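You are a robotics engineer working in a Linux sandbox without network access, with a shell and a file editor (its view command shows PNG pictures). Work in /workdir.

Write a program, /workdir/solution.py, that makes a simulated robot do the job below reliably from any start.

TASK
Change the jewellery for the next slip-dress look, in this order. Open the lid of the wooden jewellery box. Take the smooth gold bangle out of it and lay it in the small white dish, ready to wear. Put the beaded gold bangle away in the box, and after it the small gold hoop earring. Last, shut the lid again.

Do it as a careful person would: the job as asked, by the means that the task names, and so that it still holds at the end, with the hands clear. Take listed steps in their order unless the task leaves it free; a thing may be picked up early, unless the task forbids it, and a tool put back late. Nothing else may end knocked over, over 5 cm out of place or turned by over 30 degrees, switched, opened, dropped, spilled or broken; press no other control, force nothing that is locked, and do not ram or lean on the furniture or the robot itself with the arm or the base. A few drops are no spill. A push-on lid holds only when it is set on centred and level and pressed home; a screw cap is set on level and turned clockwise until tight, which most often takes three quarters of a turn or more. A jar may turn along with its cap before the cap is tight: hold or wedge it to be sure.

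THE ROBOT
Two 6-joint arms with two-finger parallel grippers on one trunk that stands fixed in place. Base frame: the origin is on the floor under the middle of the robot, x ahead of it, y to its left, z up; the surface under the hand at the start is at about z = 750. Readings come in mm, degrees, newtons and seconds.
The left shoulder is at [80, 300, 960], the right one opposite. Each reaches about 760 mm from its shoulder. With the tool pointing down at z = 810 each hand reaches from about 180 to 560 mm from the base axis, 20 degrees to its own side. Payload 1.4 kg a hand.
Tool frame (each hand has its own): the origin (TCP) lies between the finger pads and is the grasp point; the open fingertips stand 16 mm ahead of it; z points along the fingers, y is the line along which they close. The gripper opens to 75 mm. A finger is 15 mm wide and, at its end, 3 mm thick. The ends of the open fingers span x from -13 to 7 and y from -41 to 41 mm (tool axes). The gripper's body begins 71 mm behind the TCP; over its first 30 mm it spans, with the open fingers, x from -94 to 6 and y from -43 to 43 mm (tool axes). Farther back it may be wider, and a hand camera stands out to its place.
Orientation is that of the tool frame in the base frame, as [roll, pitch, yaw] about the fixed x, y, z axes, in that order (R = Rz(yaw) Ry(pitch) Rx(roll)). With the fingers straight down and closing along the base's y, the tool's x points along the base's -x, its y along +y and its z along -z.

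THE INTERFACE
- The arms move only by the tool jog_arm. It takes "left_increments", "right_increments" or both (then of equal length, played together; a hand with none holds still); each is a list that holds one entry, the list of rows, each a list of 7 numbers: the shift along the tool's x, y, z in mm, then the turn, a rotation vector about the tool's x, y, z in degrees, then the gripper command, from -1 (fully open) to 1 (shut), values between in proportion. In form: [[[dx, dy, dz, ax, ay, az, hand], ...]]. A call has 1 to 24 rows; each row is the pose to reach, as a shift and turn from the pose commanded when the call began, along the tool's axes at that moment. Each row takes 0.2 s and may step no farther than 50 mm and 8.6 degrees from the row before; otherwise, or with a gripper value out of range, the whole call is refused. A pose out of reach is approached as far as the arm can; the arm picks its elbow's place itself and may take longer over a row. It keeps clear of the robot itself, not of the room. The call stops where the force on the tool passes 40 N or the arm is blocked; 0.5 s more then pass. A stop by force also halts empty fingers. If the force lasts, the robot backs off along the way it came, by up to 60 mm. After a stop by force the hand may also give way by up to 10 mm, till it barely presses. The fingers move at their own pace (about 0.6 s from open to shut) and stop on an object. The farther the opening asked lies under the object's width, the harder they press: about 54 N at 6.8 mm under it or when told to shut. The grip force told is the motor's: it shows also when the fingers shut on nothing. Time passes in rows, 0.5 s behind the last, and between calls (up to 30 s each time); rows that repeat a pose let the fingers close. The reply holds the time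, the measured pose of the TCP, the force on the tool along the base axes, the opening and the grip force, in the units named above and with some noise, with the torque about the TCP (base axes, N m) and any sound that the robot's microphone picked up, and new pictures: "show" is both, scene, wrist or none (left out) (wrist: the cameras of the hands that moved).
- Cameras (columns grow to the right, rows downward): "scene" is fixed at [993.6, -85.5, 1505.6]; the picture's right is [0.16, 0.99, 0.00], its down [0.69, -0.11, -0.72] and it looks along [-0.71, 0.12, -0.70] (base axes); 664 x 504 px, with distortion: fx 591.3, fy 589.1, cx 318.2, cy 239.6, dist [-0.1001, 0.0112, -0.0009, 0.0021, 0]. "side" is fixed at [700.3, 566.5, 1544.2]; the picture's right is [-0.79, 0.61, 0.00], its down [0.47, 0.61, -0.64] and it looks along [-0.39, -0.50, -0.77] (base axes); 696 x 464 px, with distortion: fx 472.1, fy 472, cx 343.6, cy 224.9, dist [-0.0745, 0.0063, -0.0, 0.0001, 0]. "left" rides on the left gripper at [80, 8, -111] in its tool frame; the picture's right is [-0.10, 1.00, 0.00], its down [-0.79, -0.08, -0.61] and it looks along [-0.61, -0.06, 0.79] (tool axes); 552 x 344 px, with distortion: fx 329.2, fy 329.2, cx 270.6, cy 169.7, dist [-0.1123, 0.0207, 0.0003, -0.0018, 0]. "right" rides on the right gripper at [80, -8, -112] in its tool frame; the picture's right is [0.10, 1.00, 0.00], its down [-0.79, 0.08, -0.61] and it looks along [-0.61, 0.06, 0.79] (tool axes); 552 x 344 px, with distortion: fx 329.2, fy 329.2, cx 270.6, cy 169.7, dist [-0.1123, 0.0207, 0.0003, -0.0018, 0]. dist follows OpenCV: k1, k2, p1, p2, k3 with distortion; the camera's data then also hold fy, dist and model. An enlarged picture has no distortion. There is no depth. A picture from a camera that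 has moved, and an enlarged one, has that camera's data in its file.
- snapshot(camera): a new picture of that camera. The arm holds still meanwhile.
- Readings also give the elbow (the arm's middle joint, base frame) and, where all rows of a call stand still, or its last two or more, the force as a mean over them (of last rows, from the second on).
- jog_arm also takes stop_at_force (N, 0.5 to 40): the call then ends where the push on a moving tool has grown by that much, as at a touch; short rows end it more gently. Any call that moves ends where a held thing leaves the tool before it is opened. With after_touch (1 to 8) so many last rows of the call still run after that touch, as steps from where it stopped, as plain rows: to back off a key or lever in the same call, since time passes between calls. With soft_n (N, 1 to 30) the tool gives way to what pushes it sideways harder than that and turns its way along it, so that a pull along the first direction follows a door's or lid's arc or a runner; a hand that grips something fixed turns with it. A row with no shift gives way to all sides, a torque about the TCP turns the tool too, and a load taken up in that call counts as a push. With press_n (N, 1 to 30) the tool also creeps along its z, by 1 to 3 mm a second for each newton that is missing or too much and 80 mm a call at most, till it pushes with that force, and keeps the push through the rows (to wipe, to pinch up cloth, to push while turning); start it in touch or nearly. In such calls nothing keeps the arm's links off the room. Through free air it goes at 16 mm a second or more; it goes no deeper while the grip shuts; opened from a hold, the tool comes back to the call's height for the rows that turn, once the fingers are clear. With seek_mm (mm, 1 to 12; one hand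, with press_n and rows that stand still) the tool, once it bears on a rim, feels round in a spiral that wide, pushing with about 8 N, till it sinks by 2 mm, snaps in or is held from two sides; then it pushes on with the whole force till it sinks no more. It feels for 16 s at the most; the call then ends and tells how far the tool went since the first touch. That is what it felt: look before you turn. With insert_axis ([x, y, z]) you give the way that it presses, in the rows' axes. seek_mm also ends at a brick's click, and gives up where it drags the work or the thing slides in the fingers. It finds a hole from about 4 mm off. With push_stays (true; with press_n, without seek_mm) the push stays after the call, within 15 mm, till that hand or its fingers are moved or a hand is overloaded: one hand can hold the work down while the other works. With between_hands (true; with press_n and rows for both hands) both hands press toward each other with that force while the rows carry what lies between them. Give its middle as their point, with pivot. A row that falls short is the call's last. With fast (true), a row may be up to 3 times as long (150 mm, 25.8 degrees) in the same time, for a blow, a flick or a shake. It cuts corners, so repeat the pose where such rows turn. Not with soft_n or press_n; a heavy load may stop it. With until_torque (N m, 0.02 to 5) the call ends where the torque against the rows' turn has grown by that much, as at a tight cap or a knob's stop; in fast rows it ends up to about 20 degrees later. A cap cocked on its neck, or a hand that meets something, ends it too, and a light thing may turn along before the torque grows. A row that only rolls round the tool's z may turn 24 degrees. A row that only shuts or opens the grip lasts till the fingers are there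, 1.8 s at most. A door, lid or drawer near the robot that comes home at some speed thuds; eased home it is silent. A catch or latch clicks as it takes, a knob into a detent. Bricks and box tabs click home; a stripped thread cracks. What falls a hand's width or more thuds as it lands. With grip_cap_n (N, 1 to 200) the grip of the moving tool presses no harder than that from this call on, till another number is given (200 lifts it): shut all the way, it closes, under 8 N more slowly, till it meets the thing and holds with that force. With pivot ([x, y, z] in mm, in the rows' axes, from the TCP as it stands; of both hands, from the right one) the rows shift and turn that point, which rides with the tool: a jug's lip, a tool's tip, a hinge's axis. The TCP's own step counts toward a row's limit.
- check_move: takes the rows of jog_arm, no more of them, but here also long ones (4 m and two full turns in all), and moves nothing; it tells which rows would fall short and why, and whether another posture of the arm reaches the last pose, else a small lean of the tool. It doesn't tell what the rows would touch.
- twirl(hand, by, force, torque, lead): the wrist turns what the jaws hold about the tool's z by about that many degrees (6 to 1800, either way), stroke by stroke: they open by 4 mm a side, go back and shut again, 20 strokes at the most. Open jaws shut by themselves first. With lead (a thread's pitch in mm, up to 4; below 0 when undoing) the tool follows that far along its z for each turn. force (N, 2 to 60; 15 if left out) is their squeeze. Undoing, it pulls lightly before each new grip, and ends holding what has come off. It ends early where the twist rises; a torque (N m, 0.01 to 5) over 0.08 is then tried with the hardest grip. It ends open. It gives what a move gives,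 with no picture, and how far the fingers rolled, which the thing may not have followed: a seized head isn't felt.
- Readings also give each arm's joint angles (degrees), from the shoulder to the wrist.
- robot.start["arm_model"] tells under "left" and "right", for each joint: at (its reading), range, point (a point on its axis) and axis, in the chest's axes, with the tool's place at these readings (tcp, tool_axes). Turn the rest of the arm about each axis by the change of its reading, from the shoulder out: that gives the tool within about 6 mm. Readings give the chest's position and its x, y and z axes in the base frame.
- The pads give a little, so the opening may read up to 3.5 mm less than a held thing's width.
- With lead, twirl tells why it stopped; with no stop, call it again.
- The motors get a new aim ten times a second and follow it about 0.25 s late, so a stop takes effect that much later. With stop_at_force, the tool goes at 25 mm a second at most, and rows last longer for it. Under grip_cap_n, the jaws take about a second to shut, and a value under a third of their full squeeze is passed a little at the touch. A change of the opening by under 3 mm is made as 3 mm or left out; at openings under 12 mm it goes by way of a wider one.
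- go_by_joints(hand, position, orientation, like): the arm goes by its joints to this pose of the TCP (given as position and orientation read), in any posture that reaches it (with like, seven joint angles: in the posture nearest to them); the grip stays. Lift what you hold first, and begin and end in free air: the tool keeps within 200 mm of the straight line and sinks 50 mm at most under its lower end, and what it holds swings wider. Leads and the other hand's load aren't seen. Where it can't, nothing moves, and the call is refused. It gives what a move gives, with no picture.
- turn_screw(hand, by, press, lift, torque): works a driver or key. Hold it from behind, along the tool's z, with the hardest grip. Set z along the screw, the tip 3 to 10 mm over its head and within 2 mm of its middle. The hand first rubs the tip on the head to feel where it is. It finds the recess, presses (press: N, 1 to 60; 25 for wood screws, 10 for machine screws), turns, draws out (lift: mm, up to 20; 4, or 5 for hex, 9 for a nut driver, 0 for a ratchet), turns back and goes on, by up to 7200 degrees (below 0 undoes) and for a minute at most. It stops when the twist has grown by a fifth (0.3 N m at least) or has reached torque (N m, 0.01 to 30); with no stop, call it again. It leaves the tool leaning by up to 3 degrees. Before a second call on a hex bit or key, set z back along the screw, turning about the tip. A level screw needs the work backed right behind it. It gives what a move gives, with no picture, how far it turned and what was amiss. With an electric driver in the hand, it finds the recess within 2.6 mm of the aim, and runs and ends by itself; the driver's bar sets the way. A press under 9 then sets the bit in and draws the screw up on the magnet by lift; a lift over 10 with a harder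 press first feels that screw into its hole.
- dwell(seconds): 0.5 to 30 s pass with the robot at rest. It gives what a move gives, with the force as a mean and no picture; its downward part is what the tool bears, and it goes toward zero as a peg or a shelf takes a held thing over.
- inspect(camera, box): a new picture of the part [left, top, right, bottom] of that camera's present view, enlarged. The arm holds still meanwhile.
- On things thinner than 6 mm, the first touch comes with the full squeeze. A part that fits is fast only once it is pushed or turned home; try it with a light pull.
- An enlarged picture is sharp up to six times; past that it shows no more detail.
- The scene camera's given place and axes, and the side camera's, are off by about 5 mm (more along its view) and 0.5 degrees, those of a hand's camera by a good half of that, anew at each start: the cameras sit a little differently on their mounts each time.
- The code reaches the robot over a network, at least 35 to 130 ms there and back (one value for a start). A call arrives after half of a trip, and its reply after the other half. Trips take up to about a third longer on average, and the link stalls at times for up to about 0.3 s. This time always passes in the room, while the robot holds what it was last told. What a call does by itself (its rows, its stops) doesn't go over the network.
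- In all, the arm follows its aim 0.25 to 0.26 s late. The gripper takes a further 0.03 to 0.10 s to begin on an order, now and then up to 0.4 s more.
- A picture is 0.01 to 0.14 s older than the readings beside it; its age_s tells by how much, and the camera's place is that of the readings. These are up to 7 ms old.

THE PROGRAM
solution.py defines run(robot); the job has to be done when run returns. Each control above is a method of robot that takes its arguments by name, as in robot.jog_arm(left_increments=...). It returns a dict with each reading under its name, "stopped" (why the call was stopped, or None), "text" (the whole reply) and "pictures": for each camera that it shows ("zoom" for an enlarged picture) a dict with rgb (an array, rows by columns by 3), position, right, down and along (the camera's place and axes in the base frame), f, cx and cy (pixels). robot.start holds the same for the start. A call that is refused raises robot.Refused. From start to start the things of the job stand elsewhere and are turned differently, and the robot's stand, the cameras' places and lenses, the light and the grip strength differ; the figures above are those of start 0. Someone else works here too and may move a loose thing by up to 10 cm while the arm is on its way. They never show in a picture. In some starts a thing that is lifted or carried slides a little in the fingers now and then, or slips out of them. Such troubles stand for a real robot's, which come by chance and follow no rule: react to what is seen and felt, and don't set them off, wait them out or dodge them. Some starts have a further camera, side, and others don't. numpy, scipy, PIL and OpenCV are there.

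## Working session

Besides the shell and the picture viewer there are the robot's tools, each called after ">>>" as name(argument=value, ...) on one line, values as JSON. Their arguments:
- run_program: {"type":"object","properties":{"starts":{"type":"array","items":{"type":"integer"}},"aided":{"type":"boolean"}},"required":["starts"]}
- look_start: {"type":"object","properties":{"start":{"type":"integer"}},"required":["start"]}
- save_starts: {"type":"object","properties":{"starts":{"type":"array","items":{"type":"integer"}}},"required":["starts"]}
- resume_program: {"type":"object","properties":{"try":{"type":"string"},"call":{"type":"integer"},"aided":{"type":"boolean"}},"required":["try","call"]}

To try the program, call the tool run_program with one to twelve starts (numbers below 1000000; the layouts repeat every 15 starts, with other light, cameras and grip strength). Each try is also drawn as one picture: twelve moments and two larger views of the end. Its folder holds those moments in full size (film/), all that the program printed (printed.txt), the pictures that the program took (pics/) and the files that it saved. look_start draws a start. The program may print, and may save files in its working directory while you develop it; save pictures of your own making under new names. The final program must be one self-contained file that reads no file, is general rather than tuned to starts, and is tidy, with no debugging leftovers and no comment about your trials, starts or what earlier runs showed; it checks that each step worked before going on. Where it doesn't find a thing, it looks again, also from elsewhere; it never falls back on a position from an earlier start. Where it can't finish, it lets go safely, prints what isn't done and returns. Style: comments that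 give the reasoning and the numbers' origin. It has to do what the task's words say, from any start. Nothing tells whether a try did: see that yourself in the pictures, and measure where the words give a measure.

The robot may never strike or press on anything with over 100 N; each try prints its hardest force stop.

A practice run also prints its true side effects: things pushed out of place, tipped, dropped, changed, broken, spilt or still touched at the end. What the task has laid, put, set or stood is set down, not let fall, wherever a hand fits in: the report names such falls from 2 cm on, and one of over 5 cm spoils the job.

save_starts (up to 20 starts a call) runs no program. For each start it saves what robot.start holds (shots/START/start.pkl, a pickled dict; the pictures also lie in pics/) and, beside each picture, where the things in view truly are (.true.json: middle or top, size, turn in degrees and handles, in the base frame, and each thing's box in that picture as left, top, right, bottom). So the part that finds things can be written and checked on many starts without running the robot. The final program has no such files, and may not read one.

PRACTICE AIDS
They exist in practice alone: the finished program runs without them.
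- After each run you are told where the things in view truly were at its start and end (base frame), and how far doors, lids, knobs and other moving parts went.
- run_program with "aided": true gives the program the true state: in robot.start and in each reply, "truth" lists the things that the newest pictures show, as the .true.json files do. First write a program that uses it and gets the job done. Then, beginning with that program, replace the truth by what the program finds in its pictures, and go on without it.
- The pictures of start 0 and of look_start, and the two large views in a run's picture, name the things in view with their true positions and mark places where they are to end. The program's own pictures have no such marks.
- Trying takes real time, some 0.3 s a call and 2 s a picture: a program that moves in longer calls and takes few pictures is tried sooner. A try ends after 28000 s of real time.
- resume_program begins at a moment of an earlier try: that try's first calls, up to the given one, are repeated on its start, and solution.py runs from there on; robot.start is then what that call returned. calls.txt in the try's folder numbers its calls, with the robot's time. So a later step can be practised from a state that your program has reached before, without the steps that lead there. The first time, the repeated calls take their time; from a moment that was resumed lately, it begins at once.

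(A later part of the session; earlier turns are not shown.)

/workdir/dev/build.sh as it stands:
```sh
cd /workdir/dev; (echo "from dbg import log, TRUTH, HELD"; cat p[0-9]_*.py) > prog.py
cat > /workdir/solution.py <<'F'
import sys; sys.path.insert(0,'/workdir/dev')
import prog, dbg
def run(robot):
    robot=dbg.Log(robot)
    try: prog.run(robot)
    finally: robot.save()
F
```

```bash
cd /workdir; cat dev/p5_job.py | head -300
```

```text
# ---------------------------------------------------------------------------------------------
# The job
# ---------------------------------------------------------------------------------------------

DISH = "dish"
TAB = np.array([-72.0, 0.0, 54.0])  # the point of the lid's tab that is gripped (box frame)
TAB_WIDTH = 30.0
PADS = np.array([1.0, 0.0, 11.0])  # the middle of the pads' last 10 mm (tool frame)
# A ring is taken by its wall, one finger inside: the bangles are too wide for the gripper. side
# is +1 or -1: the way along the tool's y from the grip to the ring's middle.
Grasp = namedtuple("Grasp", "hand yaw lean bank side")


def opening_for(ring):
    """9 mm of air on each side of the wire covers the errors of sight and motion."""
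    return 2 * ring.wire + 18


def outward(grasp):
    """The way from the ring's middle to the gripped wall."""
    return heading(grasp.yaw - 90 * grasp.side)


def grasp_pose(ring, middle, grasp):
    """The fingertips level with the ring's underside, with the wire across their pads."""
    tip = middle + ring.radius * outward(grasp) - 3.0 * heading(grasp.yaw) - ring.wire * UP
    return tool_at(tip, attitude(grasp.yaw, grasp.lean, grasp.bank), TIP)


def in_box(hand, point, margin=0.0):
    return (np.abs(apply(inv(hand.box), point)[:2]) < INSIDE - margin).all()


def apart(a, b):
    return np.linalg.norm((a - b)[:2])


def hover_over(hand, T):
    """Straight above a pose, with the fingertips over the box's rim or 40 mm over the table."""
    tip = apply(T, TIP)
    return raised(T, max(0, TABLE + (BOX_RIM + 22 if in_box(hand, tip) else 40) - tip[2]))


def cross_rays(sights, height):
    """The point nearest to the lines of sight (eye, point, error in mm), about at a height."""
    A = np.outer(UP, UP) / 3.0 ** 2  # the calibration knows heights to about 3 mm
    b = A @ UP * height
    for eye, point, error in sights:
        d = point - eye
        across = (np.eye(3) - np.outer(d, d) / (d @ d)) / error ** 2
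        A, b = A + across, b + across @ eye
    return np.linalg.solve(A, b)


class Job:
    def __init__(self, robot):
        self.robot = robot
        self.hands = [Hand(robot, side) for side in ("left", "right")]
        self.cameras = [name for name in ("scene", "side") if name in robot.start["pictures"]]
        self.busy = None  # the hand that is out over the table
        self.known = {}  # where each thing was last seen

    # --- sharing the table between the arms

    def use(self, hand):
        """One arm works at a time; the other waits at home."""
        if self.busy not in (None, hand):
            self.busy.travel(self.busy.home)
        self.busy = hand
        return hand

    def nearest_first(self, point):
        return sorted(self.hands, key=lambda hand: apart(hand.points[0], point))

    def see_box(self, hand, view, lids=()):
        """Measure the box again; it is light and slides. The other arm learns of the change."""
        before = hand.state[:4].copy()
        hand.doubt_box(2, 1, 2)
        seen = hand.see_box(view, lids)
        log("   box", seen, hand.state[:4], hand.state[:4] - before, getattr(view, "fit", [0])[:3], TRUTH("jewellery box lid")["now"])  # DEV
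        for other in self.hands:
            if other is not hand:
                other.state[:4] += hand.state[:4] - before
                other.doubt_box(2, 1, 2)
        return seen

    def fixed_views(self):
        self.use(None)
        for name in self.cameras:
            yield View(self.robot.snapshot(camera=name)["pictures"][name])

    def go_and_look(self, hand, target, distance, yaws, leans, bank=0.0, above=10.0, see=()):
        """Look at a point from the first attitude that is in reach and clear of the box, and from
        which the box hides none of the points in see. None if there is no such attitude."""
        for lean, yaw, farther in product(leans, yaws, (0, 40, 80)):
            T = hand.aim(target, attitude(yaw, lean, bank), distance + farther, above)
            eye = (T @ hand.mount)[:3, 3]
            if apply(T, TIP)[2] < TABLE + 55 or hand.room(T) < 18:
                continue
            if len(see) and (first_hit(hand.obstacles, eye, see - eye) < 1).mean() > 0.15:
                continue
            if hand.reaches(T):
                self.use(hand).travel(T)
                return hand.look()
        return None

    # --- the box and its lid

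    def box_views(self):
        """Pictures that may show the box: the fixed cameras', then the hands' from high up."""
        yield from self.fixed_views()
        for hand in self.hands:
            target = np.array([470, 0.2 * hand.points[0, 1], TABLE])
            view = self.go_and_look(hand, target, 420, [hand.bearing(target)], range(0, 40, 5))
            if view:
                yield view

    def find_box(self):
        for view in self.box_views():
            place, match = spot_box(view, 0)
            if match > 1.3:
                return place
        raise Trouble("the box is nowhere to be seen")

    def calibrate(self, hand):
        """The readings are off by millimetres and degrees, far too much for an earring. The shut
        box has a known size and stands on the table, so views of it from several sides calibrate
        the arm, and place the box as that arm has to reach it."""
        inward = -np.sign(hand.points[0, 1])
        for swing in (0, -15, 15):
            target = apply(hand.box, [0, 0, 30])
            views = [self.go_and_look(hand, target, distance,
                                      [hand.bearing(target) + inward * yaw + swing],
                                      range(lean, lean + 30, 4), inward * bank)
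                     for yaw, lean, bank, distance in [(0, 0, 0, 330), (35, -10, 0, 300),
                                                       (30, 15, 12, 300), (-30, 10, -12, 290),
                                                       (-45, -5, 8, 320), (-10, 30, 0, 290)]]
            views = [view for view in views if view]
            if views:
                hand.find_mount(views)
            good = sum(hand.see_box(hand.place_view(view)) for view in views)
            log("cal", hand.side, good, hand.mount_shift, hand.state[:10], ["%.2f" % v.fit[0] for v in views if hasattr(v, "fit")])  # DEV
            if good >= 3:
                return
            hand.state[BOX] = self.find_box()
            hand.doubt_box(15, 5, 0)
        raise Trouble("the %s hand's camera doesn't make out the box" % hand.side)

    def get_ready(self):
        first, second = self.hands
        first.state[BOX] = second.state[BOX] = self.find_box()
        self.calibrate(first)
        second.state[BOX] = first.state[BOX]
        self.calibrate(second)
        # The arms' errors explain up to 40 mm between their measures; more, and it was moved.
        if apart(first.state, second.state) > 40:
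            first.state[BOX] = second.state[BOX]
            first.doubt_box(20, 5, 0)

    def measure_lid(self, hand):
        """The lid's angle, from a slanting view that shows it against the table."""
        target, inward = apply(hand.box, [10, 0, 55]), -np.sign(hand.points[0, 1])
        for slant, distance in [(45, 350), (20, 400), (65, 380), (0, 460)]:
            view = self.go_and_look(hand, target, distance, [hand.state[2] + inward * slant],
                                    range(0, 40, 5), above=4)
            hand.doubt_box(0, 0, 5)
            if view and self.see_box(hand, view, lids=range(0, 106, 15)):
                return hand.lid
        raise Trouble("the box is out of sight")

    def tab_pose(self, hand, angle, lean, clear=False):
        """The pose that grips the tab, or that is drawn back clear of it."""
        return tool_at(apply(hand.box @ lid_swing(angle), TAB), attitude(hand.state[2], lean),
                       PADS + 34 * clear * UP)

    def swing_lid(self, hand, goal, lean, wary):
        """Pinch the tab by its sides and lead it round the hinge. The tab turns between the pads,
        so the hand keeps its attitude; leaning forward keeps its body off the open lid."""
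        self.use(hand).set_fingers(TAB_WIDTH + 25)
        hand.travel(self.tab_pose(hand, hand.lid, lean, clear=True))
        before = hand.state[:4].copy()
        seen = self.see_box(hand, hand.look())
        if (wary and not seen) or np.abs(hand.state[:4] - before).max() > 10:
            raise Setback("the box has moved")
        try:
            hand.settle(self.tab_pose(hand, hand.lid, lean), step=10)
            # 10 N holds the light lid and still lets the tab turn.
            width = hand.set_fingers(0, force=10, rows=8)
            log("tab", width)  # DEV
            if abs(width - TAB_WIDTH) < 4:
                # The last degrees go in small rows, so that the lid comes home without a thud,
                # and one degree too far, which the soft arm turns into a light push.
                ease = goal + np.sign(hand.lid - goal) * np.array([8, 5, 3, 1.5, 0.5, 0, -1])
                arc = np.linspace(hand.lid, ease[0], int(abs(hand.lid - goal) / 5) + 2)[1:]
                hand.move(*[self.tab_pose(hand, a, lean) for a in np.r_[arc, ease]], step=14)
        finally:
            # However far the hand got, that is about where the lid is now.
            x, _, z = apply(inv(hand.box) @ hand.pose, PADS) - HINGE
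            tab = TAB - HINGE
            for each in self.hands:
                each.state[LID] = np.degrees(np.arctan2(z, -x) - np.arctan2(tab[2], -tab[0]))
            log("swung", hand.opening, hand.state[LID])  # DEV
            hand.set_fingers(TAB_WIDTH + 25)
            hand.move(self.tab_pose(hand, hand.lid, lean, clear=True), step=12)

    def set_lid(self, goal):
        """Open or shut the lid, and see that it is."""
        for attempt in range(6):
            hands = self.nearest_first(self.hands[0].box[:3, 3])
            hand, lean = next(((hand, lean) for hand in hands for lean in (38, 44, 32, 50)
                               if hand.reaches(*[self.tab_pose(hand, angle, lean, clear) for angle
                                                 in (0, 50, LID_OPEN) for clear in (0, 1)])),
                              (None, None))
            if hand is None:
                raise Trouble("the lid's tab is out of reach")
            try:
                if attempt or not goal:
                    self.free_hand()
                    # Open: past upright, out of the hand's way. Shut: as near as can be seen.
                    if abs(self.measure_lid(hand) - goal) < (10 if goal else 1.2):
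                        return
                # The close view is the poorer one: its failing only counts every other time.
                self.swing_lid(hand, goal, lean, wary=attempt % 2 == 0)
            except Setback as setback:
                log("SETBACK", setback)  # DEV
                print("Trying again:", setback)
        raise Trouble("the lid doesn't follow")

    # --- finding the dish and the rings

    def rest_height(self, hand, thing, point):
        if thing is DISH:
            return TABLE + DISH_RIM
        in_dish = DISH in self.known and apart(self.known[DISH].at, point) < 25
        return TABLE + thing.wire + (BOX_FLOOR if in_box(hand, point) else 6 if in_dish else 0)

    def matches(self, hand, view, thing, near, half):
        """The places within half mm of a point where a view shows the thing, the best first."""
        avoid = []
        for _ in range(2):
            at = near
            for reach, step in [(half, 3.0 if thing is DISH else 2.0), (6, 0.6)]:
                at = np.r_[at[:2], self.rest_height(hand, thing, at)]
                find = (match_dish(view, at, reach, step, avoid) if thing is DISH else
                        match_ring(view, thing, pose(at), reach, step, avoid))
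                at = find.at
            log("   match", thing[0], find.at, "%.2f %.2f" % (find.score, find.seen), find.yaw, thing in (SMOOTH, BEADED) and "%.1f" % ripple(view, at))  # DEV
            # Clutter scores up to 0.35 as a dish and 0.15 as a ring; the things, 0.5 or more.
            enough = 0.38 if thing is DISH else 0.22
            if find.score < enough + 0.08 or find.score * find.seen < enough:
                return
            avoid.append(at)
            # The bangles are nearly of a size. From close by, beads ripple by 12 per cent or
            # more, and a smooth wire by 4 at most.
            if (thing in (DISH, EARRING) or np.linalg.norm(at - view.T[:3, 3]) > 500
                    or (ripple(view, at) > 8) == (thing is BEADED)):
                yield find

    def guesses(self, thing):
        """Places worth a close look: the last known, then what the fixed cameras show, then the
        inside of the box, then what the hands' cameras show as they go over the table."""
        if thing in self.known:
            yield self.known[thing].at
        hand = self.hands[0]
        others = [find.at for other, find in self.known.items() if other not in (thing, DISH)]
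        for view in self.fixed_views():
            view.blocks = hand.obstacles
            finds = [find for y in (-220, 220) for find in
                     self.matches(hand, view, thing, np.array([450, y, TABLE]), 260)]
            finds.sort(key=lambda find: any(apart(find.at, at) < 40 for at in others) - find.score)
            yield from (find.at for find in finds)
        if thing is not DISH:
            yield apply(hand.box, [0, 0, BOX_FLOOR])
        for y, x in product((150, 330, -150, -330, 0), (360, 540)):
            target = np.array([x, y, TABLE])
            hand = self.nearest_first(target)[0]
            view = self.go_and_look(hand, target, 400, [hand.bearing(target)], range(-10, 40, 5))
            if view:
                yield from (find.at for find in self.matches(hand, view, thing, target, 240))

    def close_view(self, hand, thing, at):
        """See a thing from as nearly above as the arm can: an error in height matters least."""
        yaws = hand.bearing(at) + np.array([0, 25, -25, 50, -50])
        outline = at + SPOKES * (DISH_AXES[1] if thing is DISH else thing.radius)
        view = (self.go_and_look(hand, at, 300 if in_box(hand, at) else 270, yaws,
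                                 range(-12, 40, 6), see=outline)
                or self.go_and_look(hand, at, 300, yaws, range(-12, 52, 6)))
        if view and in_box(hand, at):
            self.see_box(hand, view)
        return view

    def find(self, thing, hand=None):
        """Gives the hand that has seen the thing from close by, and its view. The hand that is
        named looks if it can, else the nearer one."""
        for guess in self.guesses(thing):
            for _ in range(3):
                hands = sorted(self.nearest_first(guess), key=lambda each: each is not hand)
                guess = np.r_[guess[:2], self.rest_height(hands[0], thing, guess)]
```

```bash
cd /workdir; sed -n 301,600p dev/p5_job.py; cat dev/dbg.py dev/summ.py
```

```text
                for seer in hands:
                    view = self.close_view(seer, thing, guess)
                    if view:
                        break
                find = view and next(self.matches(seer, view, thing, guess, 150), None)
                if not find:
                    break
                self.known[thing] = find
                if apart(find.at, guess) < 35:
                    return seer, view
                guess = find.at
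        raise Trouble("the %s is nowhere to be seen" % (thing if thing is DISH else thing.name))

    # --- choosing a grip

    def goal(self, hand, ring):
        """Where the ring's middle is to be when the fingers open."""
        if ring is SMOOTH:  # 5 mm over the dish's sloping bottom, which the outer finger clears
            return np.r_[self.known[DISH].at[:2], TABLE + 11 + ring.wire]
        # Side by side, each toward the arm that brings it.
        x, y = (-3, 25) if ring is BEADED else (-10, -44)
        return apply(hand.box, [x, y, BOX_FLOOR + ring.wire])

    def awkward(self, ring, middle, grasp):
        """How awkward it is to have the ring at middle in this grip; inf if too tight."""
        hand, T = grasp.hand, grasp_pose(ring, middle, grasp)
        room = hand.room(T, between(T, hover_over(hand, T), 0.5), hover_over(hand, T),
                         opening=opening_for(ring))
        return np.inf if room < 5 else abs(grasp.yaw - hand.bearing(middle)) / 20 + 60 / min(room, 30)

    def best_yaw(self, ring, middle, grasp, extra=lambda grasp: 0):
        """The grip at its least awkward yaw that is in reach, and its cost; or (None, inf)."""
        hand = grasp.hand
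        grasps = [grasp._replace(yaw=hand.bearing(middle) + yaw) for yaw in range(-75, 76, 15)]
        costs = [self.awkward(ring, middle, each) + extra(each) for each in grasps]
        for i in np.argsort(costs):
            T = grasp_pose(ring, middle, grasps[i])
            if costs[i] < np.inf and hand.reaches(T, hover_over(hand, T)):
                return grasps[i], costs[i]
        return None, np.inf

    def neighbours(self, ring):
        return [(find.at, DISH_AXES[0] if thing is DISH else thing.radius + thing.wire)
                for thing, find in self.known.items() if thing is not ring]

    def plan(self, hand, ring, find, goal, missed=()):
        """A grip that serves both ends: only the yaw may differ, so that the ring comes down flat.
        Small leans pinch lowest; a bank lifts one fingertip, so it is only for getting past the
        lid. None if this arm can't do both."""
        def extra(grasp):
            out = outward(grasp)
            if ring is EARRING and out @ heading(find.yaw) > np.cos(np.radians(75)):
                return np.inf  # too near its gap
            finger = find.at + out * (ring.radius + opening_for(ring) / 2 + 2)
            return (sum(6 for at, size in self.neighbours(ring) if apart(at, finger) < size + 6)
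                    + sum(3 for way in missed if out @ way > 0.8))

        options = []
        for bank, lean, side in product((0, 9, -9, 18, -18), range(15, 46, 5), (-1, 1)):
            grasp, cost = self.best_yaw(ring, find.at, Grasp(hand, 0, lean, bank, side), extra)
            if grasp:
                cost += self.best_yaw(ring, goal, grasp)[1] + lean / 8 + abs(bank) / 3
                if cost < np.inf:
                    options.append((cost, grasp))
            if len(options) >= 4:
                break
        log("plan", hand.side, ring.name, [("%.1f" % c, round(g.yaw), *g[2:]) for c, g in options])  # DEV
        return min(options, key=lambda option: option[0])[1] if options else None

    def choose(self, seer, ring, missed):
        """A grip, and None; or, where neither arm can go all the way, a grip and a free spot on
        the table from which the ring can be taken on. (None, None) if there is no grip at all."""
        find, hands = self.known[ring], sorted(self.hands, key=lambda hand: hand is not seer)
        for hand in hands:
            grasp = self.plan(hand, ring, find, self.goal(hand, ring), missed)
            if grasp:
                return grasp, None
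        # Near the line between two things that lie on the table, there is table too.
        for share, aside in product((0.5, 0.35, 0.65, 0.2, 0.8), (0, 60, -60)):
            spot = find.at + share * (self.goal(seer, ring) - find.at) + [aside, 0, 0]
            spot[2] = TABLE + ring.wire
            if (spot[0] < min(find.at[0], seer.box[0, 3] - 100) or in_box(seer, spot, -ring.radius - 30)
                    or any(apart(at, spot) < size + ring.radius + 25
                           for at, size in self.neighbours(ring))):
                continue
            if any(self.plan(hand, ring, find._replace(at=spot), self.goal(hand, ring))
                   for hand in hands[::-1]):
                for hand in hands:
                    grasp = self.plan(hand, ring, find, spot, missed)
                    if grasp:
                        return grasp, spot
        return None, None

    # --- moving a ring

    def pick(self, ring, grasp, eye):
        """True if the ring, last seen from eye, is lifted."""
        hand, middle = grasp.hand, self.known[ring].at
        self.use(hand).set_fingers(opening_for(ring))
        hover = hover_over(hand, grasp_pose(ring, middle, grasp))
        hand.travel(pose(-20 * heading(grasp.yaw)) @ hover)
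        # A last look shows that it is still there, and crossing the two looks gives its height.
        view = hand.look()
        find = match_ring(view, ring, pose(middle), 14, 0.6)
        log("  hover", find.at - middle, "%.2f %.2f" % (find.score, find.seen))  # DEV
        if find.seen > 0.35 and find.score < 0.17:
            raise Setback("the %s isn't where it was" % ring.name)
        if find.seen > 0.35 and find.score > 0.45:
            middle = cross_rays([(eye, middle, 1.5), (view.T[:3, 3], find.at, 0.7)], middle[2])
        T = grasp_pose(ring, middle, grasp)
        hand.move(hover_over(hand, T))
        hand.settle(raised(T, 2 * ring.wire + 8))
        # The arm is soft: aiming 6 mm too low lays the fingertips on the surface with about 2 N.
        hand.move(raised(T, -6), step=6)
        log("  down", middle - self.known[ring].at, gap(T, hand.pose), TRUTH(ring))  # DEV
        width = hand.set_fingers(0, force=20, rows=7)
        log("  width", width, gap(T, hand.pose), TRUTH(ring))  # DEV
        if not 0.8 * ring.wire < width < 3.2 * ring.wire:  # nothing, or more than the one wire
            return False
        # The pads squeeze the wire about 1.5 mm toward their ends.
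        pinch = pose(middle + ring.radius * outward(grasp) - 1.5 * UP,
                     turn([0, 0, grasp.yaw + 90 - 90 * grasp.side]))
        hand.held = Held(ring, inv(T) @ pinch, T)
        hand.move(raised(T, 10), hover_over(hand, T), step=12)
        log("  lifted", hand.opening, TRUTH(ring))  # DEV
        return True

    def see_goal(self, ring, grasp):
        """The dish or the box may have been moved meanwhile: look, keeping the ring low and level."""
        hand = grasp.hand
        for farther in (0, 80, 0, 0):
            goal = self.goal(hand, ring)
            grasp = self.best_yaw(ring, goal, grasp)[0]
            if grasp is None:
                break
            target, distance = (goal, 230) if ring is SMOOTH else (apply(hand.box, [0, 0, 25]), 280)
            view = self.go_and_look(hand, target, distance + farther, [grasp.yaw, hand.bearing(goal)],
                                    [grasp.lean], grasp.bank, above=13)
            if view is None:
                continue
            hand.see_held(view)
            if ring is SMOOTH:
                seen = next(self.matches(hand, view, DISH, goal, 150), None)
                self.known[DISH] = seen or self.known[DISH]
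            else:
                seen = self.see_box(hand, view)
            if seen and apart(self.goal(hand, ring), goal) < 20:
                return self.goal(hand, ring)
        raise Setback("the place for the %s has moved" % ring.name)

    def lay_down(self, hand, T):
        """Lower the ring to a pose and let go of it."""
        ring, frame = hand.held.ring, hand.held.frame
        hand.travel(hover_over(hand, T))
        hand.settle(hover_over(hand, T))
        hand.move(raised(T, 10), step=14)
        if hand.pose[2, 3] > T[2, 3] + 22:
            raise Setback("something is in the way of the %s" % ring.name)
        hand.settle(T, step=6)
        log("  placed", gap(T, hand.pose), hand.opening, TRUTH(ring))  # DEV
        hand.held = None
        self.known[ring] = self.known[ring]._replace(at=(T @ frame)[:3, 3])
        hand.set_fingers(max(hand.opening + 7, 13))
        hand.move(raised(T, 12), hover_over(hand, T), step=12)
        log("  released", TRUTH(ring))  # DEV

    def place(self, ring, grasp, spot):
        hand = grasp.hand
        goal = self.see_goal(ring, grasp) if spot is None else spot
        grasp = self.best_yaw(ring, goal, grasp)[0]
        if grasp is None:
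            raise Setback("the place for the %s is out of reach" % ring.name)
        T = grasp_pose(ring, goal, grasp)
        self.lay_down(hand, pose((goal - (T @ hand.held.frame)[:3, 3]) * [1, 1, 0]) @ T)

    def free_hand(self):
        """Leave the working hand open and off the table; what it holds goes back where it was."""
        hand = self.busy
        if hand is None:
            return
        if hand.held:
            hand.move(hover_over(hand, hand.pose), step=12)
            self.lay_down(hand, hand.held.taken_at)
        if hover_over(hand, hand.pose)[2, 3] > hand.pose[2, 3] + 8:
            hand.set_fingers(hand.opening + 12)
            hand.move(hover_over(hand, hand.pose), step=12)
        if hand.grip > -1:
            hand.set_fingers(FULL_OPENING)

    def off_place(self, hand, view, ring):
        """How many mm too far out the ring lies; 0 or less if it is in its place."""
        at = self.known[ring].at
        if ring is not SMOOTH:
            return (np.abs(apply(inv(hand.box), at)[:2]) + ring.radius - INSIDE).max() - 2
        if in_box(hand, at):
            return np.inf
        view.ring = ring_points(ring, pose(at))
        dish = next(self.matches(hand, hand.place_view(view), DISH, at, 30), None)
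        if dish:
            self.known[DISH] = dish
        else:
            self.find(DISH, hand)
        # The dish's rim is 11 to 18 mm from the outside of a bangle in its middle.
        return apart(at, self.known[DISH].at) - 13

    def put(self, ring):
        """Bring a ring to its place and see it lie there. One that slips out, or isn't where it
        was, is looked for and taken again."""
        missed, laid, hand = [], False, None
        for _ in range(9):
            try:
                self.free_hand()
                if ring is SMOOTH and DISH not in self.known:
                    hand = self.find(DISH)[0]
                    self.known.setdefault(ring, Find(apply(hand.box, [0, 0, BOX_FLOOR]), 0, 0, 0))
                seer, view = self.find(ring, hand)
                off = self.off_place(seer, view, ring)
                log("off", off)  # DEV
                if laid and off <= 0:
                    return
                # One that has fallen into its place or lies a little aside is set down anew, but
                # left in peace where it can't be gripped.
                grasp, spot = self.choose(seer, ring, missed)
                if off < 7 and (grasp is None or len(missed) >= 2):
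                    return
                if grasp is None:
                    raise Trouble("neither hand can take the %s" % ring.name)
                hand, laid = grasp.hand, False
                if hand is seer:  # otherwise that arm has to see it for itself first
                    missed.append(outward(grasp))
                    if self.pick(ring, grasp, view.T[:3, 3]):
                        missed = []
                        self.place(ring, grasp, spot)
                        laid = True
            except Setback as setback:
                log("SETBACK", setback)  # DEV
                print("Trying again:", setback)
                if ring is SMOOTH and self.busy and self.busy.held:
                    self.known.pop(DISH, None)
        raise Trouble("the %s won't go into its place" % ring.name)

    def finish(self):
        """Empty the hands and take them home; a slip on the way needs a second go."""
        for _ in range(3):
            try:
                self.free_hand()
                return self.use(None)
            except (Trouble, self.robot.Refused) as trouble:
                print("Not home yet:", trouble)


def run(robot):
    job = Job(robot)
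    steps = [("find the box", job.get_ready),
             ("open the lid", lambda: job.set_lid(LID_OPEN)),
             ("lay the smooth bangle in the dish", lambda: job.put(SMOOTH)),
             ("put the beaded bangle in the box", lambda: job.put(BEADED)),
             ("put the earring in the box", lambda: job.put(EARRING)),
             ("shut the lid", lambda: job.set_lid(0))]
    for done, (_, step) in enumerate(steps):
        try:
            step()
        except (Trouble, robot.Refused) as trouble:
            log("TROUBLE", trouble)  # DEV
            print("Not done, as %s: %s." % (trouble, "; ".join(name for name, _ in steps[done:])))
            break
    job.finish()
import numpy as np,pickle,cv2
np.set_printoptions(precision=1,suppress=True,linewidth=250,legacy='1.25')
R=[None]
NAMES={'smooth bangle':'plain bangle','earring':'hoop earring','dish':'trinket dish'}
class Log:
    def __init__(s,robot): s.r=robot; s.start=robot.start; s.Refused=robot.Refused; s.L=[('start',{},robot.start)]; s.last=robot.start; R[0]=s
    def __getattr__(s,n):
        f=getattr(s.r,n)
        def g(**k):
            o=f(**k); s.L.append((n,k,o)); s.last=o; return o
        return g
    def save(s): pickle.dump(s.L,open('log.pkl','wb'))
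    def truth(s,name):
        for n,k,o in s.L[::-1]:
            for t in o.get('truth',[]):
                if t['name']==name and 'top' not in t: return t
def TRUTH(x):
    if isinstance(x,str): return R[0].truth(NAMES.get(x,x)) or {'now':None}
    t=R[0].truth(NAMES.get(x.name,x.name));return t and (t['centre'],t['yaw'],t['tilt'])
def HELD(hand,ring):
    t=TRUTH(ring)
    if not t: return None
    T=hand.pose;return (np.array(t[0])-T[:3,3])@T[:3,:3],t[1],t[2]
_f=[None]
def log(*a):
    if _f[0] is None:_f[0]=open('log.txt','w')
    print('[%d]'%(len(R[0].L)-1) if R[0] else '',*a,file=_f[0],flush=True)
def draw(view,name=None):
    im=cv2.resize(view.rgb[...,::-1],None,fx=2,fy=2,interpolation=cv2.INTER_CUBIC)
    c,_=cv2.findContours(cv2.resize(view.hidden,None,fx=2,fy=2),cv2.RETR_LIST,cv2.CHAIN_APPROX_NONE);cv2.drawContours(im,c,-1,(0,0,255),1)
    if hasattr(view,'fit'):
        for v,a in zip(view.fit[4],view.fit[5]): cv2.circle(im,tuple((v*2+1).astype(int)),2,(0,160,0) if a else (255,0,255),-1)
    if name: cv2.imwrite(name+'.png',im)
    return im
import sys,pickle,glob,numpy as np,os
np.set_printoptions(precision=0,suppress=True,legacy='1.25')
N=['plain bangle','beaded bangle','hoop earring','trinket dish','jewellery box']
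for d in sorted(glob.glob('/workdir/runs/'+sys.argv[1]+'*')):
    if not os.path.exists(d+'/log.pkl'): print(d,'no log');continue
    L=pickle.load(open(d+'/log.pkl','rb'));last={};ev=[]
    for i,(n,k,o) in enumerate(L):
        for t in o.get('truth',[]):
            if 'top' in t or t['name'] not in N: continue
            c=np.array(t['centre']);p=last.get(t['name']);last[t['name']]=c
            near=any(np.linalg.norm(c-np.array(o.get(s+'_position',[0,0,0])))<75 and o[s+'_opening']<18 for s in('left','right'))
            if p is not None and np.linalg.norm(c-p)>15 and (not near or t['name'] in N[3:]): ev.append('[%d] %s %s->%s'%(i,t['name'],p,c))
    print(d[14:],len(L),'%.0fs'%L[-1][2].get('time',0),'; '.join(ev))
    for l in open(d+'/log.txt'):
        if any(w in l for w in('SLIP','STOP','SETBACK','TROUBLE','box False')): print('    ',l.strip()[:190])
```

```bash
cd /workdir; sh dev/build.sh; cat solution.py; ls runs | tail -20
```

```text
import sys; sys.path.insert(0,'/workdir/dev')
import prog, dbg
def run(robot):
    robot=dbg.Log(robot)
    try: prog.run(robot)
    finally: robot.save()
012_start2
012_start4
012_start5
012_start7
012_start8
013_start0
014_start1
014_start11
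014_start2
014_start3
014_start4
014_start7
015_start10
015_start13
015_start3
015_start5
015_start6
015_start7
015_start8
015_start9
```

>>> run_program(starts=[7,9,12,2,11,4], aided=true)

```text
start 7: the program ran to its end; ended at 378 s after 206 calls; force stops 0; side effects: none; picture: runs/016_start7/film.png
truly, at the start (base frame, mm): jewellery box lid middle [479.0, -60.0, 804.0], turned to -0.0 degrees (shut 0.0, open 105.0); trinket dish top [522.0, 150.0, 754.0], turned 154.0 degrees; beaded bangle middle [445.0, 343.0, 755.0], turned -54.0 degrees; hoop earring middle [589.0, -160.0, 752.0], turned 29.0 degrees; notebook cover middle [440.0, -423.0, 757.0], turned to 0.0 degrees (shut 178.0, open 0.0); trinket dish middle [522.0, 150.0, 759.0], turned 154.0 degrees; green pen middle [463.0, -514.0, 763.0], turned -1.0 degrees; ribbon marker middle [305.0, -496.0, 733.0]; jewellery box middle [480.0, -60.0, 775.0], turned 0.0 degrees; open notebook middle [440.0, -575.0, 755.0], turned 0.0 degrees; scented candle middle [718.0, 297.0, 806.0], turned -40.0 degrees; soft leather tie belt middle [757.0, -362.0, 768.0], its own corners [[744.0, -378.0, 779.0], [769.0, -347.0, 776.0], [762.0, -343.0, 754.0], [737.0, -373.0, 754.0]], 8% lying open; scented candle middle [762.0, 392.0, 806.0], turned 0.0 degrees; round tray middle [775.0, 338.0, 757.0], turned 0.0 degrees; spiral notepad middle [713.0, 84.0, 754.0], turned -55.0 degrees; scented candle middle [815.0, 318.0, 800.0], turned -75.0 degrees
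truly, at the end (base frame, mm): jewellery box lid middle [482.0, -57.0, 804.0], turned to -0.0 degrees (shut 0.0, open 105.0); plain bangle middle [517.0, 151.0, 759.0], turned 4.0 degrees; trinket dish top [522.0, 150.0, 754.0], turned 154.0 degrees; beaded bangle middle [478.0, -24.0, 761.0], turned -72.0 degrees; jewellery box top [483.0, -57.0, 756.0], turned 2.0 degrees; hoop earring middle [474.0, -95.0, 758.0], turned -119.0 degrees; notebook cover middle [440.0, -423.0, 757.0], turned to 0.0 degrees (shut 178.0, open 0.0); ribbon marker middle [305.0, -496.0, 733.0]; trinket dish middle [522.0, 150.0, 759.0], turned 154.0 degrees; green pen middle [463.0, -514.0, 763.0], turned -1.0 degrees; jewellery box middle [483.0, -57.0, 775.0], turned 2.0 degrees; open notebook middle [440.0, -575.0, 755.0], turned 0.0 degrees; scented candle middle [718.0, 297.0, 806.0], turned -40.0 degrees; scented candle middle [762.0, 392.0, 806.0], turned 0.0 degrees
truly, parts that move: jewellery box lid turns from 0 (shut) to 105 (open) degrees: -0 at the start, -0 to 105 on the way, -0 at the end; notebook cover turns from 178 (shut) to 0 (open) degrees: 0 at the start, 0 to 0 on the way, 0 at the end

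start 9: the program ran to its end; ended at 242 s after 151 calls; force stops 0; side effects: none; picture: runs/016_start9/film.png
truly, at the start (base frame, mm): jewellery box lid middle [479.0, -60.0, 804.0], turned to -0.0 degrees (shut 0.0, open 105.0); trinket dish top [396.0, 135.0, 754.0], turned -134.0 degrees; beaded bangle middle [446.0, 346.0, 755.0], turned 146.0 degrees; hoop earring middle [499.0, -218.0, 752.0], turned 155.0 degrees; notebook cover middle [440.0, -423.0, 757.0], turned to 0.0 degrees (shut 178.0, open 0.0); trinket dish middle [396.0, 135.0, 759.0], turned -134.0 degrees; green pen middle [463.0, -514.0, 763.0], turned -1.0 degrees; ribbon marker middle [305.0, -496.0, 733.0]; jewellery box middle [480.0, -60.0, 775.0], turned 0.0 degrees; open notebook middle [440.0, -575.0, 755.0], turned 0.0 degrees; scented candle middle [718.0, 297.0, 806.0], turned -40.0 degrees; soft leather tie belt middle [757.0, -362.0, 768.0], its own corners [[744.0, -378.0, 779.0], [769.0, -347.0, 776.0], [762.0, -343.0, 754.0], [737.0, -373.0, 754.0]], 8% lying open; scented candle middle [762.0, 392.0, 806.0], turned 0.0 degrees; round tray middle [775.0, 338.0, 757.0], turned 0.0 degrees; spiral notepad middle [713.0, 84.0, 754.0], turned -55.0 degrees; scented candle middle [815.0, 318.0, 800.0], turned -75.0 degrees
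truly, at the end (base frame, mm): jewellery box lid middle [477.0, -58.0, 804.0], turned to -0.0 degrees (shut 0.0, open 105.0); plain bangle middle [393.0, 135.0, 759.0], turned -5.0 degrees; trinket dish top [396.0, 135.0, 754.0], turned -134.0 degrees; beaded bangle middle [477.0, -36.0, 761.0], turned 125.0 degrees; jewellery box top [478.0, -58.0, 756.0], turned 1.0 degrees; hoop earring middle [464.0, -104.0, 758.0], turned 159.0 degrees; notebook cover middle [440.0, -423.0, 757.0], turned to 0.0 degrees (shut 178.0, open 0.0); trinket dish middle [396.0, 135.0, 759.0], turned -134.0 degrees; ribbon marker middle [305.0, -496.0, 733.0]; green pen middle [463.0, -514.0, 763.0], turned -1.0 degrees; jewellery box middle [478.0, -58.0, 775.0], turned 1.0 degrees; open notebook middle [440.0, -575.0, 755.0], turned 0.0 degrees; scented candle middle [718.0, 297.0, 806.0], turned -40.0 degrees
truly, parts that move: jewellery box lid turns from 0 (shut) to 105 (open) degrees: -0 at the start, -0 to 105 on the way, -0 at the end; notebook cover turns from 178 (shut) to 0 (open) degrees: 0 at the start, 0 to 0 on the way, 0 at the end
Trying again: the right arm was stopped: the ring has slipped out

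start 12: the program ran to its end; ended at 225 s after 132 calls; force stops 0; side effects: none; picture: runs/016_start12/film.png
truly, at the start (base frame, mm): jewellery box lid middle [479.0, -60.0, 804.0], turned to -0.0 degrees (shut 0.0, open 105.0); trinket dish top [406.0, 127.0, 754.0], turned -164.0 degrees; beaded bangle middle [553.0, 257.0, 755.0], turned 127.0 degrees; hoop earring middle [498.0, -226.0, 752.0], turned -21.0 degrees; notebook cover middle [440.0, -423.0, 757.0], turned to 0.0 degrees (shut 178.0, open 0.0); trinket dish middle [406.0, 127.0, 759.0], turned -164.0 degrees; green pen middle [463.0, -514.0, 763.0], turned -1.0 degrees; jewellery box middle [480.0, -60.0, 775.0], turned 0.0 degrees; open notebook middle [440.0, -575.0, 755.0], turned 0.0 degrees; scented candle middle [718.0, 297.0, 806.0], turned -40.0 degrees; soft leather tie belt middle [757.0, -362.0, 768.0], its own corners [[744.0, -378.0, 779.0], [769.0, -347.0, 776.0], [762.0, -343.0, 754.0], [737.0, -373.0, 754.0]], 8% lying open; scented candle middle [762.0, 392.0, 806.0], turned 0.0 degrees; round tray middle [775.0, 338.0, 757.0], turned 0.0 degrees; spiral notepad middle [713.0, 84.0, 754.0], turned -55.0 degrees; scented candle middle [815.0, 318.0, 800.0], turned -75.0 degrees
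truly, at the end (base frame, mm): jewellery box lid middle [482.0, -57.0, 804.0], turned to -0.0 degrees (shut 0.0, open 105.0); plain bangle middle [402.0, 129.0, 759.0], turned -48.0 degrees; trinket dish top [406.0, 127.0, 754.0], turned -164.0 degrees; beaded bangle middle [478.0, -35.0, 761.0], turned 115.0 degrees; jewellery box top [483.0, -57.0, 756.0], turned 1.0 degrees; hoop earring middle [466.0, -102.0, 758.0], turned -34.0 degrees; notebook cover middle [440.0, -423.0, 757.0], turned to 0.0 degrees (shut 178.0, open 0.0); trinket dish middle [406.0, 127.0, 759.0], turned -164.0 degrees; ribbon marker middle [305.0, -496.0, 733.0]; green pen middle [463.0, -514.0, 763.0], turned -1.0 degrees; jewellery box middle [483.0, -57.0, 775.0], turned 1.0 degrees; open notebook middle [440.0, -575.0, 755.0], turned 0.0 degrees; scented candle middle [718.0, 297.0, 806.0], turned -40.0 degrees; soft leather tie belt middle [757.0, -362.0, 768.0], its own corners [[744.0, -378.0, 779.0], [769.0, -347.0, 776.0], [762.0, -343.0, 754.0], [737.0, -373.0, 754.0]], 8% lying open
truly, parts that move: jewellery box lid turns from 0 (shut) to 105 (open) degrees: -0 at the start, -0 to 104.8 on the way, -0 at the end; notebook cover turns from 178 (shut) to 0 (open) degrees: 0 at the start, 0 to 0 on the way, 0 at the end

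start 2: the program ran to its end; ended at 229 s after 138 calls; force stops 0; side effects: none; picture: runs/016_start2/film.png
truly, at the start (base frame, mm): jewellery box lid middle [429.0, -110.0, 804.0], turned to -0.0 degrees (shut 0.0, open 105.0); trinket dish top [329.0, 82.0, 754.0], turned -177.0 degrees; beaded bangle middle [343.0, 245.0, 755.0], turned 122.0 degrees; hoop earring middle [282.0, -322.0, 752.0], turned 89.0 degrees; notebook cover middle [390.0, -473.0, 757.0], turned to 0.0 degrees (shut 178.0, open 0.0); jewellery box middle [430.0, -110.0, 775.0], turned 0.0 degrees; trinket dish middle [329.0, 82.0, 759.0], turned -177.0 degrees; green pen middle [413.0, -564.0, 763.0], turned -1.0 degrees; scented candle middle [668.0, 247.0, 806.0], turned -40.0 degrees; ribbon marker middle [255.0, -546.0, 733.0]; scented candle middle [712.0, 342.0, 806.0], turned 0.0 degrees; open notebook middle [390.0, -625.0, 755.0], turned 0.0 degrees; soft leather tie belt middle [707.0, -412.0, 768.0], its own corners [[694.0, -428.0, 779.0], [719.0, -397.0, 776.0], [712.0, -393.0, 754.0], [687.0, -423.0, 754.0]], 8% lying open; round tray middle [725.0, 288.0, 757.0], turned 0.0 degrees; scented candle middle [765.0, 268.0, 800.0], turned -75.0 degrees; spiral notepad middle [663.0, 34.0, 754.0], turned -55.0 degrees
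truly, at the end (base frame, mm): jewellery box lid middle [430.0, -108.0, 804.0], turned to -0.0 degrees (shut 0.0, open 105.0); plain bangle middle [329.0, 83.0, 759.0], turned -60.0 degrees; trinket dish top [329.0, 82.0, 754.0], turned -178.0 degrees; beaded bangle middle [424.0, -86.0, 761.0], turned 131.0 degrees; jewellery box top [431.0, -108.0, 756.0], turned 1.0 degrees; hoop earring middle [424.0, -151.0, 758.0], turned 157.0 degrees; notebook cover middle [390.0, -473.0, 757.0], turned to 0.0 degrees (shut 178.0, open 0.0); jewellery box middle [431.0, -108.0, 775.0], turned 1.0 degrees; trinket dish middle [329.0, 82.0, 759.0], turned -178.0 degrees; green pen middle [413.0, -564.0, 763.0], turned -1.0 degrees; ribbon marker middle [255.0, -546.0, 733.0]; open notebook middle [390.0, -625.0, 755.0], turned 0.0 degrees; scented candle middle [668.0, 247.0, 806.0], turned -40.0 degrees; scented candle middle [712.0, 342.0, 806.0], turned 0.0 degrees; soft leather tie belt middle [707.0, -412.0, 768.0], its own corners [[694.0, -428.0, 779.0], [719.0, -397.0, 776.0], [712.0, -393.0, 754.0], [687.0, -423.0, 754.0]], 8% lying open; round tray middle [725.0, 288.0, 757.0], turned 0.0 degrees
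truly, parts that move: jewellery box lid turns from 0 (shut) to 105 (open) degrees: -0 at the start, -0 to 105 on the way, -0 at the end; notebook cover turns from 178 (shut) to 0 (open) degrees: 0 at the start, 0 to 0 on the way, 0 at the end

start 11: the program ran to its end; ended at 241 s after 142 calls; force stops 0; side effects: none; picture: runs/016_start11/film.png
truly, at the start (base frame, mm): jewellery box lid middle [429.0, -10.0, 804.0], turned to -0.0 degrees (shut 0.0, open 105.0); trinket dish top [314.0, 191.0, 754.0], turned -8.0 degrees; beaded bangle middle [420.0, 398.0, 755.0], turned 91.0 degrees; hoop earring middle [496.0, -159.0, 752.0], turned 110.0 degrees; notebook cover middle [390.0, -373.0, 757.0], turned to 0.0 degrees (shut 178.0, open 0.0); trinket dish middle [314.0, 191.0, 759.0], turned -8.0 degrees; green pen middle [413.0, -464.0, 763.0], turned -1.0 degrees; open notebook middle [390.0, -525.0, 755.0], turned 0.0 degrees; ribbon marker middle [255.0, -446.0, 733.0]; scented candle middle [668.0, 347.0, 806.0], turned -40.0 degrees; jewellery box middle [430.0, -10.0, 775.0], turned 0.0 degrees; soft leather tie belt middle [707.0, -312.0, 768.0], its own corners [[694.0, -328.0, 779.0], [719.0, -297.0, 776.0], [712.0, -293.0, 754.0], [687.0, -323.0, 754.0]], 8% lying open; spiral notepad middle [663.0, 134.0, 754.0], turned -55.0 degrees; scented candle middle [712.0, 442.0, 806.0], turned 0.0 degrees; round tray middle [725.0, 388.0, 757.0], turned 0.0 degrees; scented candle middle [765.0, 368.0, 800.0], turned -75.0 degrees
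truly, at the end (base frame, mm): jewellery box lid middle [431.0, -9.0, 804.0], turned to -0.0 degrees (shut 0.0, open 105.0); plain bangle middle [307.0, 188.0, 759.0], turned -1.0 degrees; trinket dish top [312.0, 187.0, 754.0], turned -7.0 degrees; beaded bangle middle [425.0, 16.0, 761.0], turned 46.0 degrees; jewellery box top [432.0, -9.0, 756.0], turned 1.0 degrees; hoop earring middle [421.0, -55.0, 758.0], turned -91.0 degrees; notebook cover middle [390.0, -373.0, 757.0], turned to 0.0 degrees (shut 178.0, open 0.0); trinket dish middle [312.0, 187.0, 759.0], turned -7.0 degrees; green pen middle [413.0, -464.0, 763.0], turned -1.0 degrees; ribbon marker middle [255.0, -446.0, 733.0]; open notebook middle [390.0, -525.0, 755.0], turned 0.0 degrees; jewellery box middle [432.0, -9.0, 775.0], turned 1.0 degrees; scented candle middle [668.0, 347.0, 806.0], turned -40.0 degrees; soft leather tie belt middle [707.0, -312.0, 768.0], its own corners [[694.0, -328.0, 779.0], [719.0, -297.0, 776.0], [712.0, -293.0, 754.0], [687.0, -323.0, 754.0]], 8% lying open; spiral notepad middle [663.0, 134.0, 754.0], turned -55.0 degrees; scented candle middle [712.0, 442.0, 806.0], turned 0.0 degrees
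truly, parts that move: jewellery box lid turns from 0 (shut) to 105 (open) degrees: -0 at the start, -0 to 105 on the way, -0 at the end; notebook cover turns from 178 (shut) to 0 (open) degrees: 0 at the start, 0 to 0 on the way, 0 at the end
Trying again: the right arm was stopped: the ring has slipped out

start 4: the program ran to its end; ended at 213 s after 132 calls; force stops 0; side effects: none; picture: runs/016_start4/film.png
truly, at the start (base frame, mm): jewellery box lid middle [479.0, -60.0, 804.0], turned to -0.0 degrees (shut 0.0, open 105.0); trinket dish top [484.0, 102.0, 754.0], turned 93.0 degrees; beaded bangle middle [451.0, 235.0, 755.0], turned -16.0 degrees; hoop earring middle [375.0, -238.0, 752.0], turned -23.0 degrees; notebook cover middle [440.0, -423.0, 757.0], turned to 0.0 degrees (shut 178.0, open 0.0); green pen middle [463.0, -514.0, 763.0], turned -1.0 degrees; trinket dish middle [484.0, 102.0, 759.0], turned 93.0 degrees; ribbon marker middle [305.0, -496.0, 733.0]; jewellery box middle [480.0, -60.0, 775.0], turned 0.0 degrees; open notebook middle [440.0, -575.0, 755.0], turned 0.0 degrees; scented candle middle [718.0, 297.0, 806.0], turned -40.0 degrees; soft leather tie belt middle [757.0, -362.0, 768.0], its own corners [[744.0, -378.0, 779.0], [769.0, -347.0, 776.0], [762.0, -343.0, 754.0], [737.0, -373.0, 754.0]], 8% lying open; scented candle middle [762.0, 392.0, 806.0], turned 0.0 degrees; round tray middle [775.0, 338.0, 757.0], turned 0.0 degrees; spiral notepad middle [713.0, 84.0, 754.0], turned -55.0 degrees; scented candle middle [815.0, 318.0, 800.0], turned -75.0 degrees
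truly, at the end (base frame, mm): jewellery box lid middle [478.0, -57.0, 804.0], turned to -0.0 degrees (shut 0.0, open 105.0); plain bangle middle [481.0, 107.0, 759.0], turned -48.0 degrees; trinket dish top [484.0, 102.0, 754.0], turned 92.0 degrees; beaded bangle middle [475.0, -33.0, 761.0], turned -19.0 degrees; jewellery box top [479.0, -57.0, 756.0], turned 0.0 degrees; hoop earring middle [464.0, -102.0, 758.0], turned -34.0 degrees; notebook cover middle [440.0, -423.0, 757.0], turned to 0.0 degrees (shut 178.0, open 0.0); ribbon marker middle [305.0, -496.0, 733.0]; green pen middle [463.0, -514.0, 763.0], turned -1.0 degrees; trinket dish middle [484.0, 102.0, 759.0], turned 92.0 degrees; jewellery box middle [479.0, -57.0, 775.0], turned 0.0 degrees; open notebook middle [440.0, -575.0, 755.0], turned 0.0 degrees; scented candle middle [718.0, 297.0, 806.0], turned -40.0 degrees; scented candle middle [762.0, 392.0, 806.0], turned 0.0 degrees; soft leather tie belt middle [757.0, -362.0, 768.0], its own corners [[744.0, -378.0, 779.0], [769.0, -347.0, 776.0], [762.0, -343.0, 754.0], [737.0, -373.0, 754.0]], 8% lying open
truly, parts that move: jewellery box lid turns from 0 (shut) to 105 (open) degrees: -0 at the start, -0 to 105 on the way, -0 at the end; notebook cover turns from 178 (shut) to 0 (open) degrees: 0 at the start, 0 to 0 on the way, 0 at the end
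```

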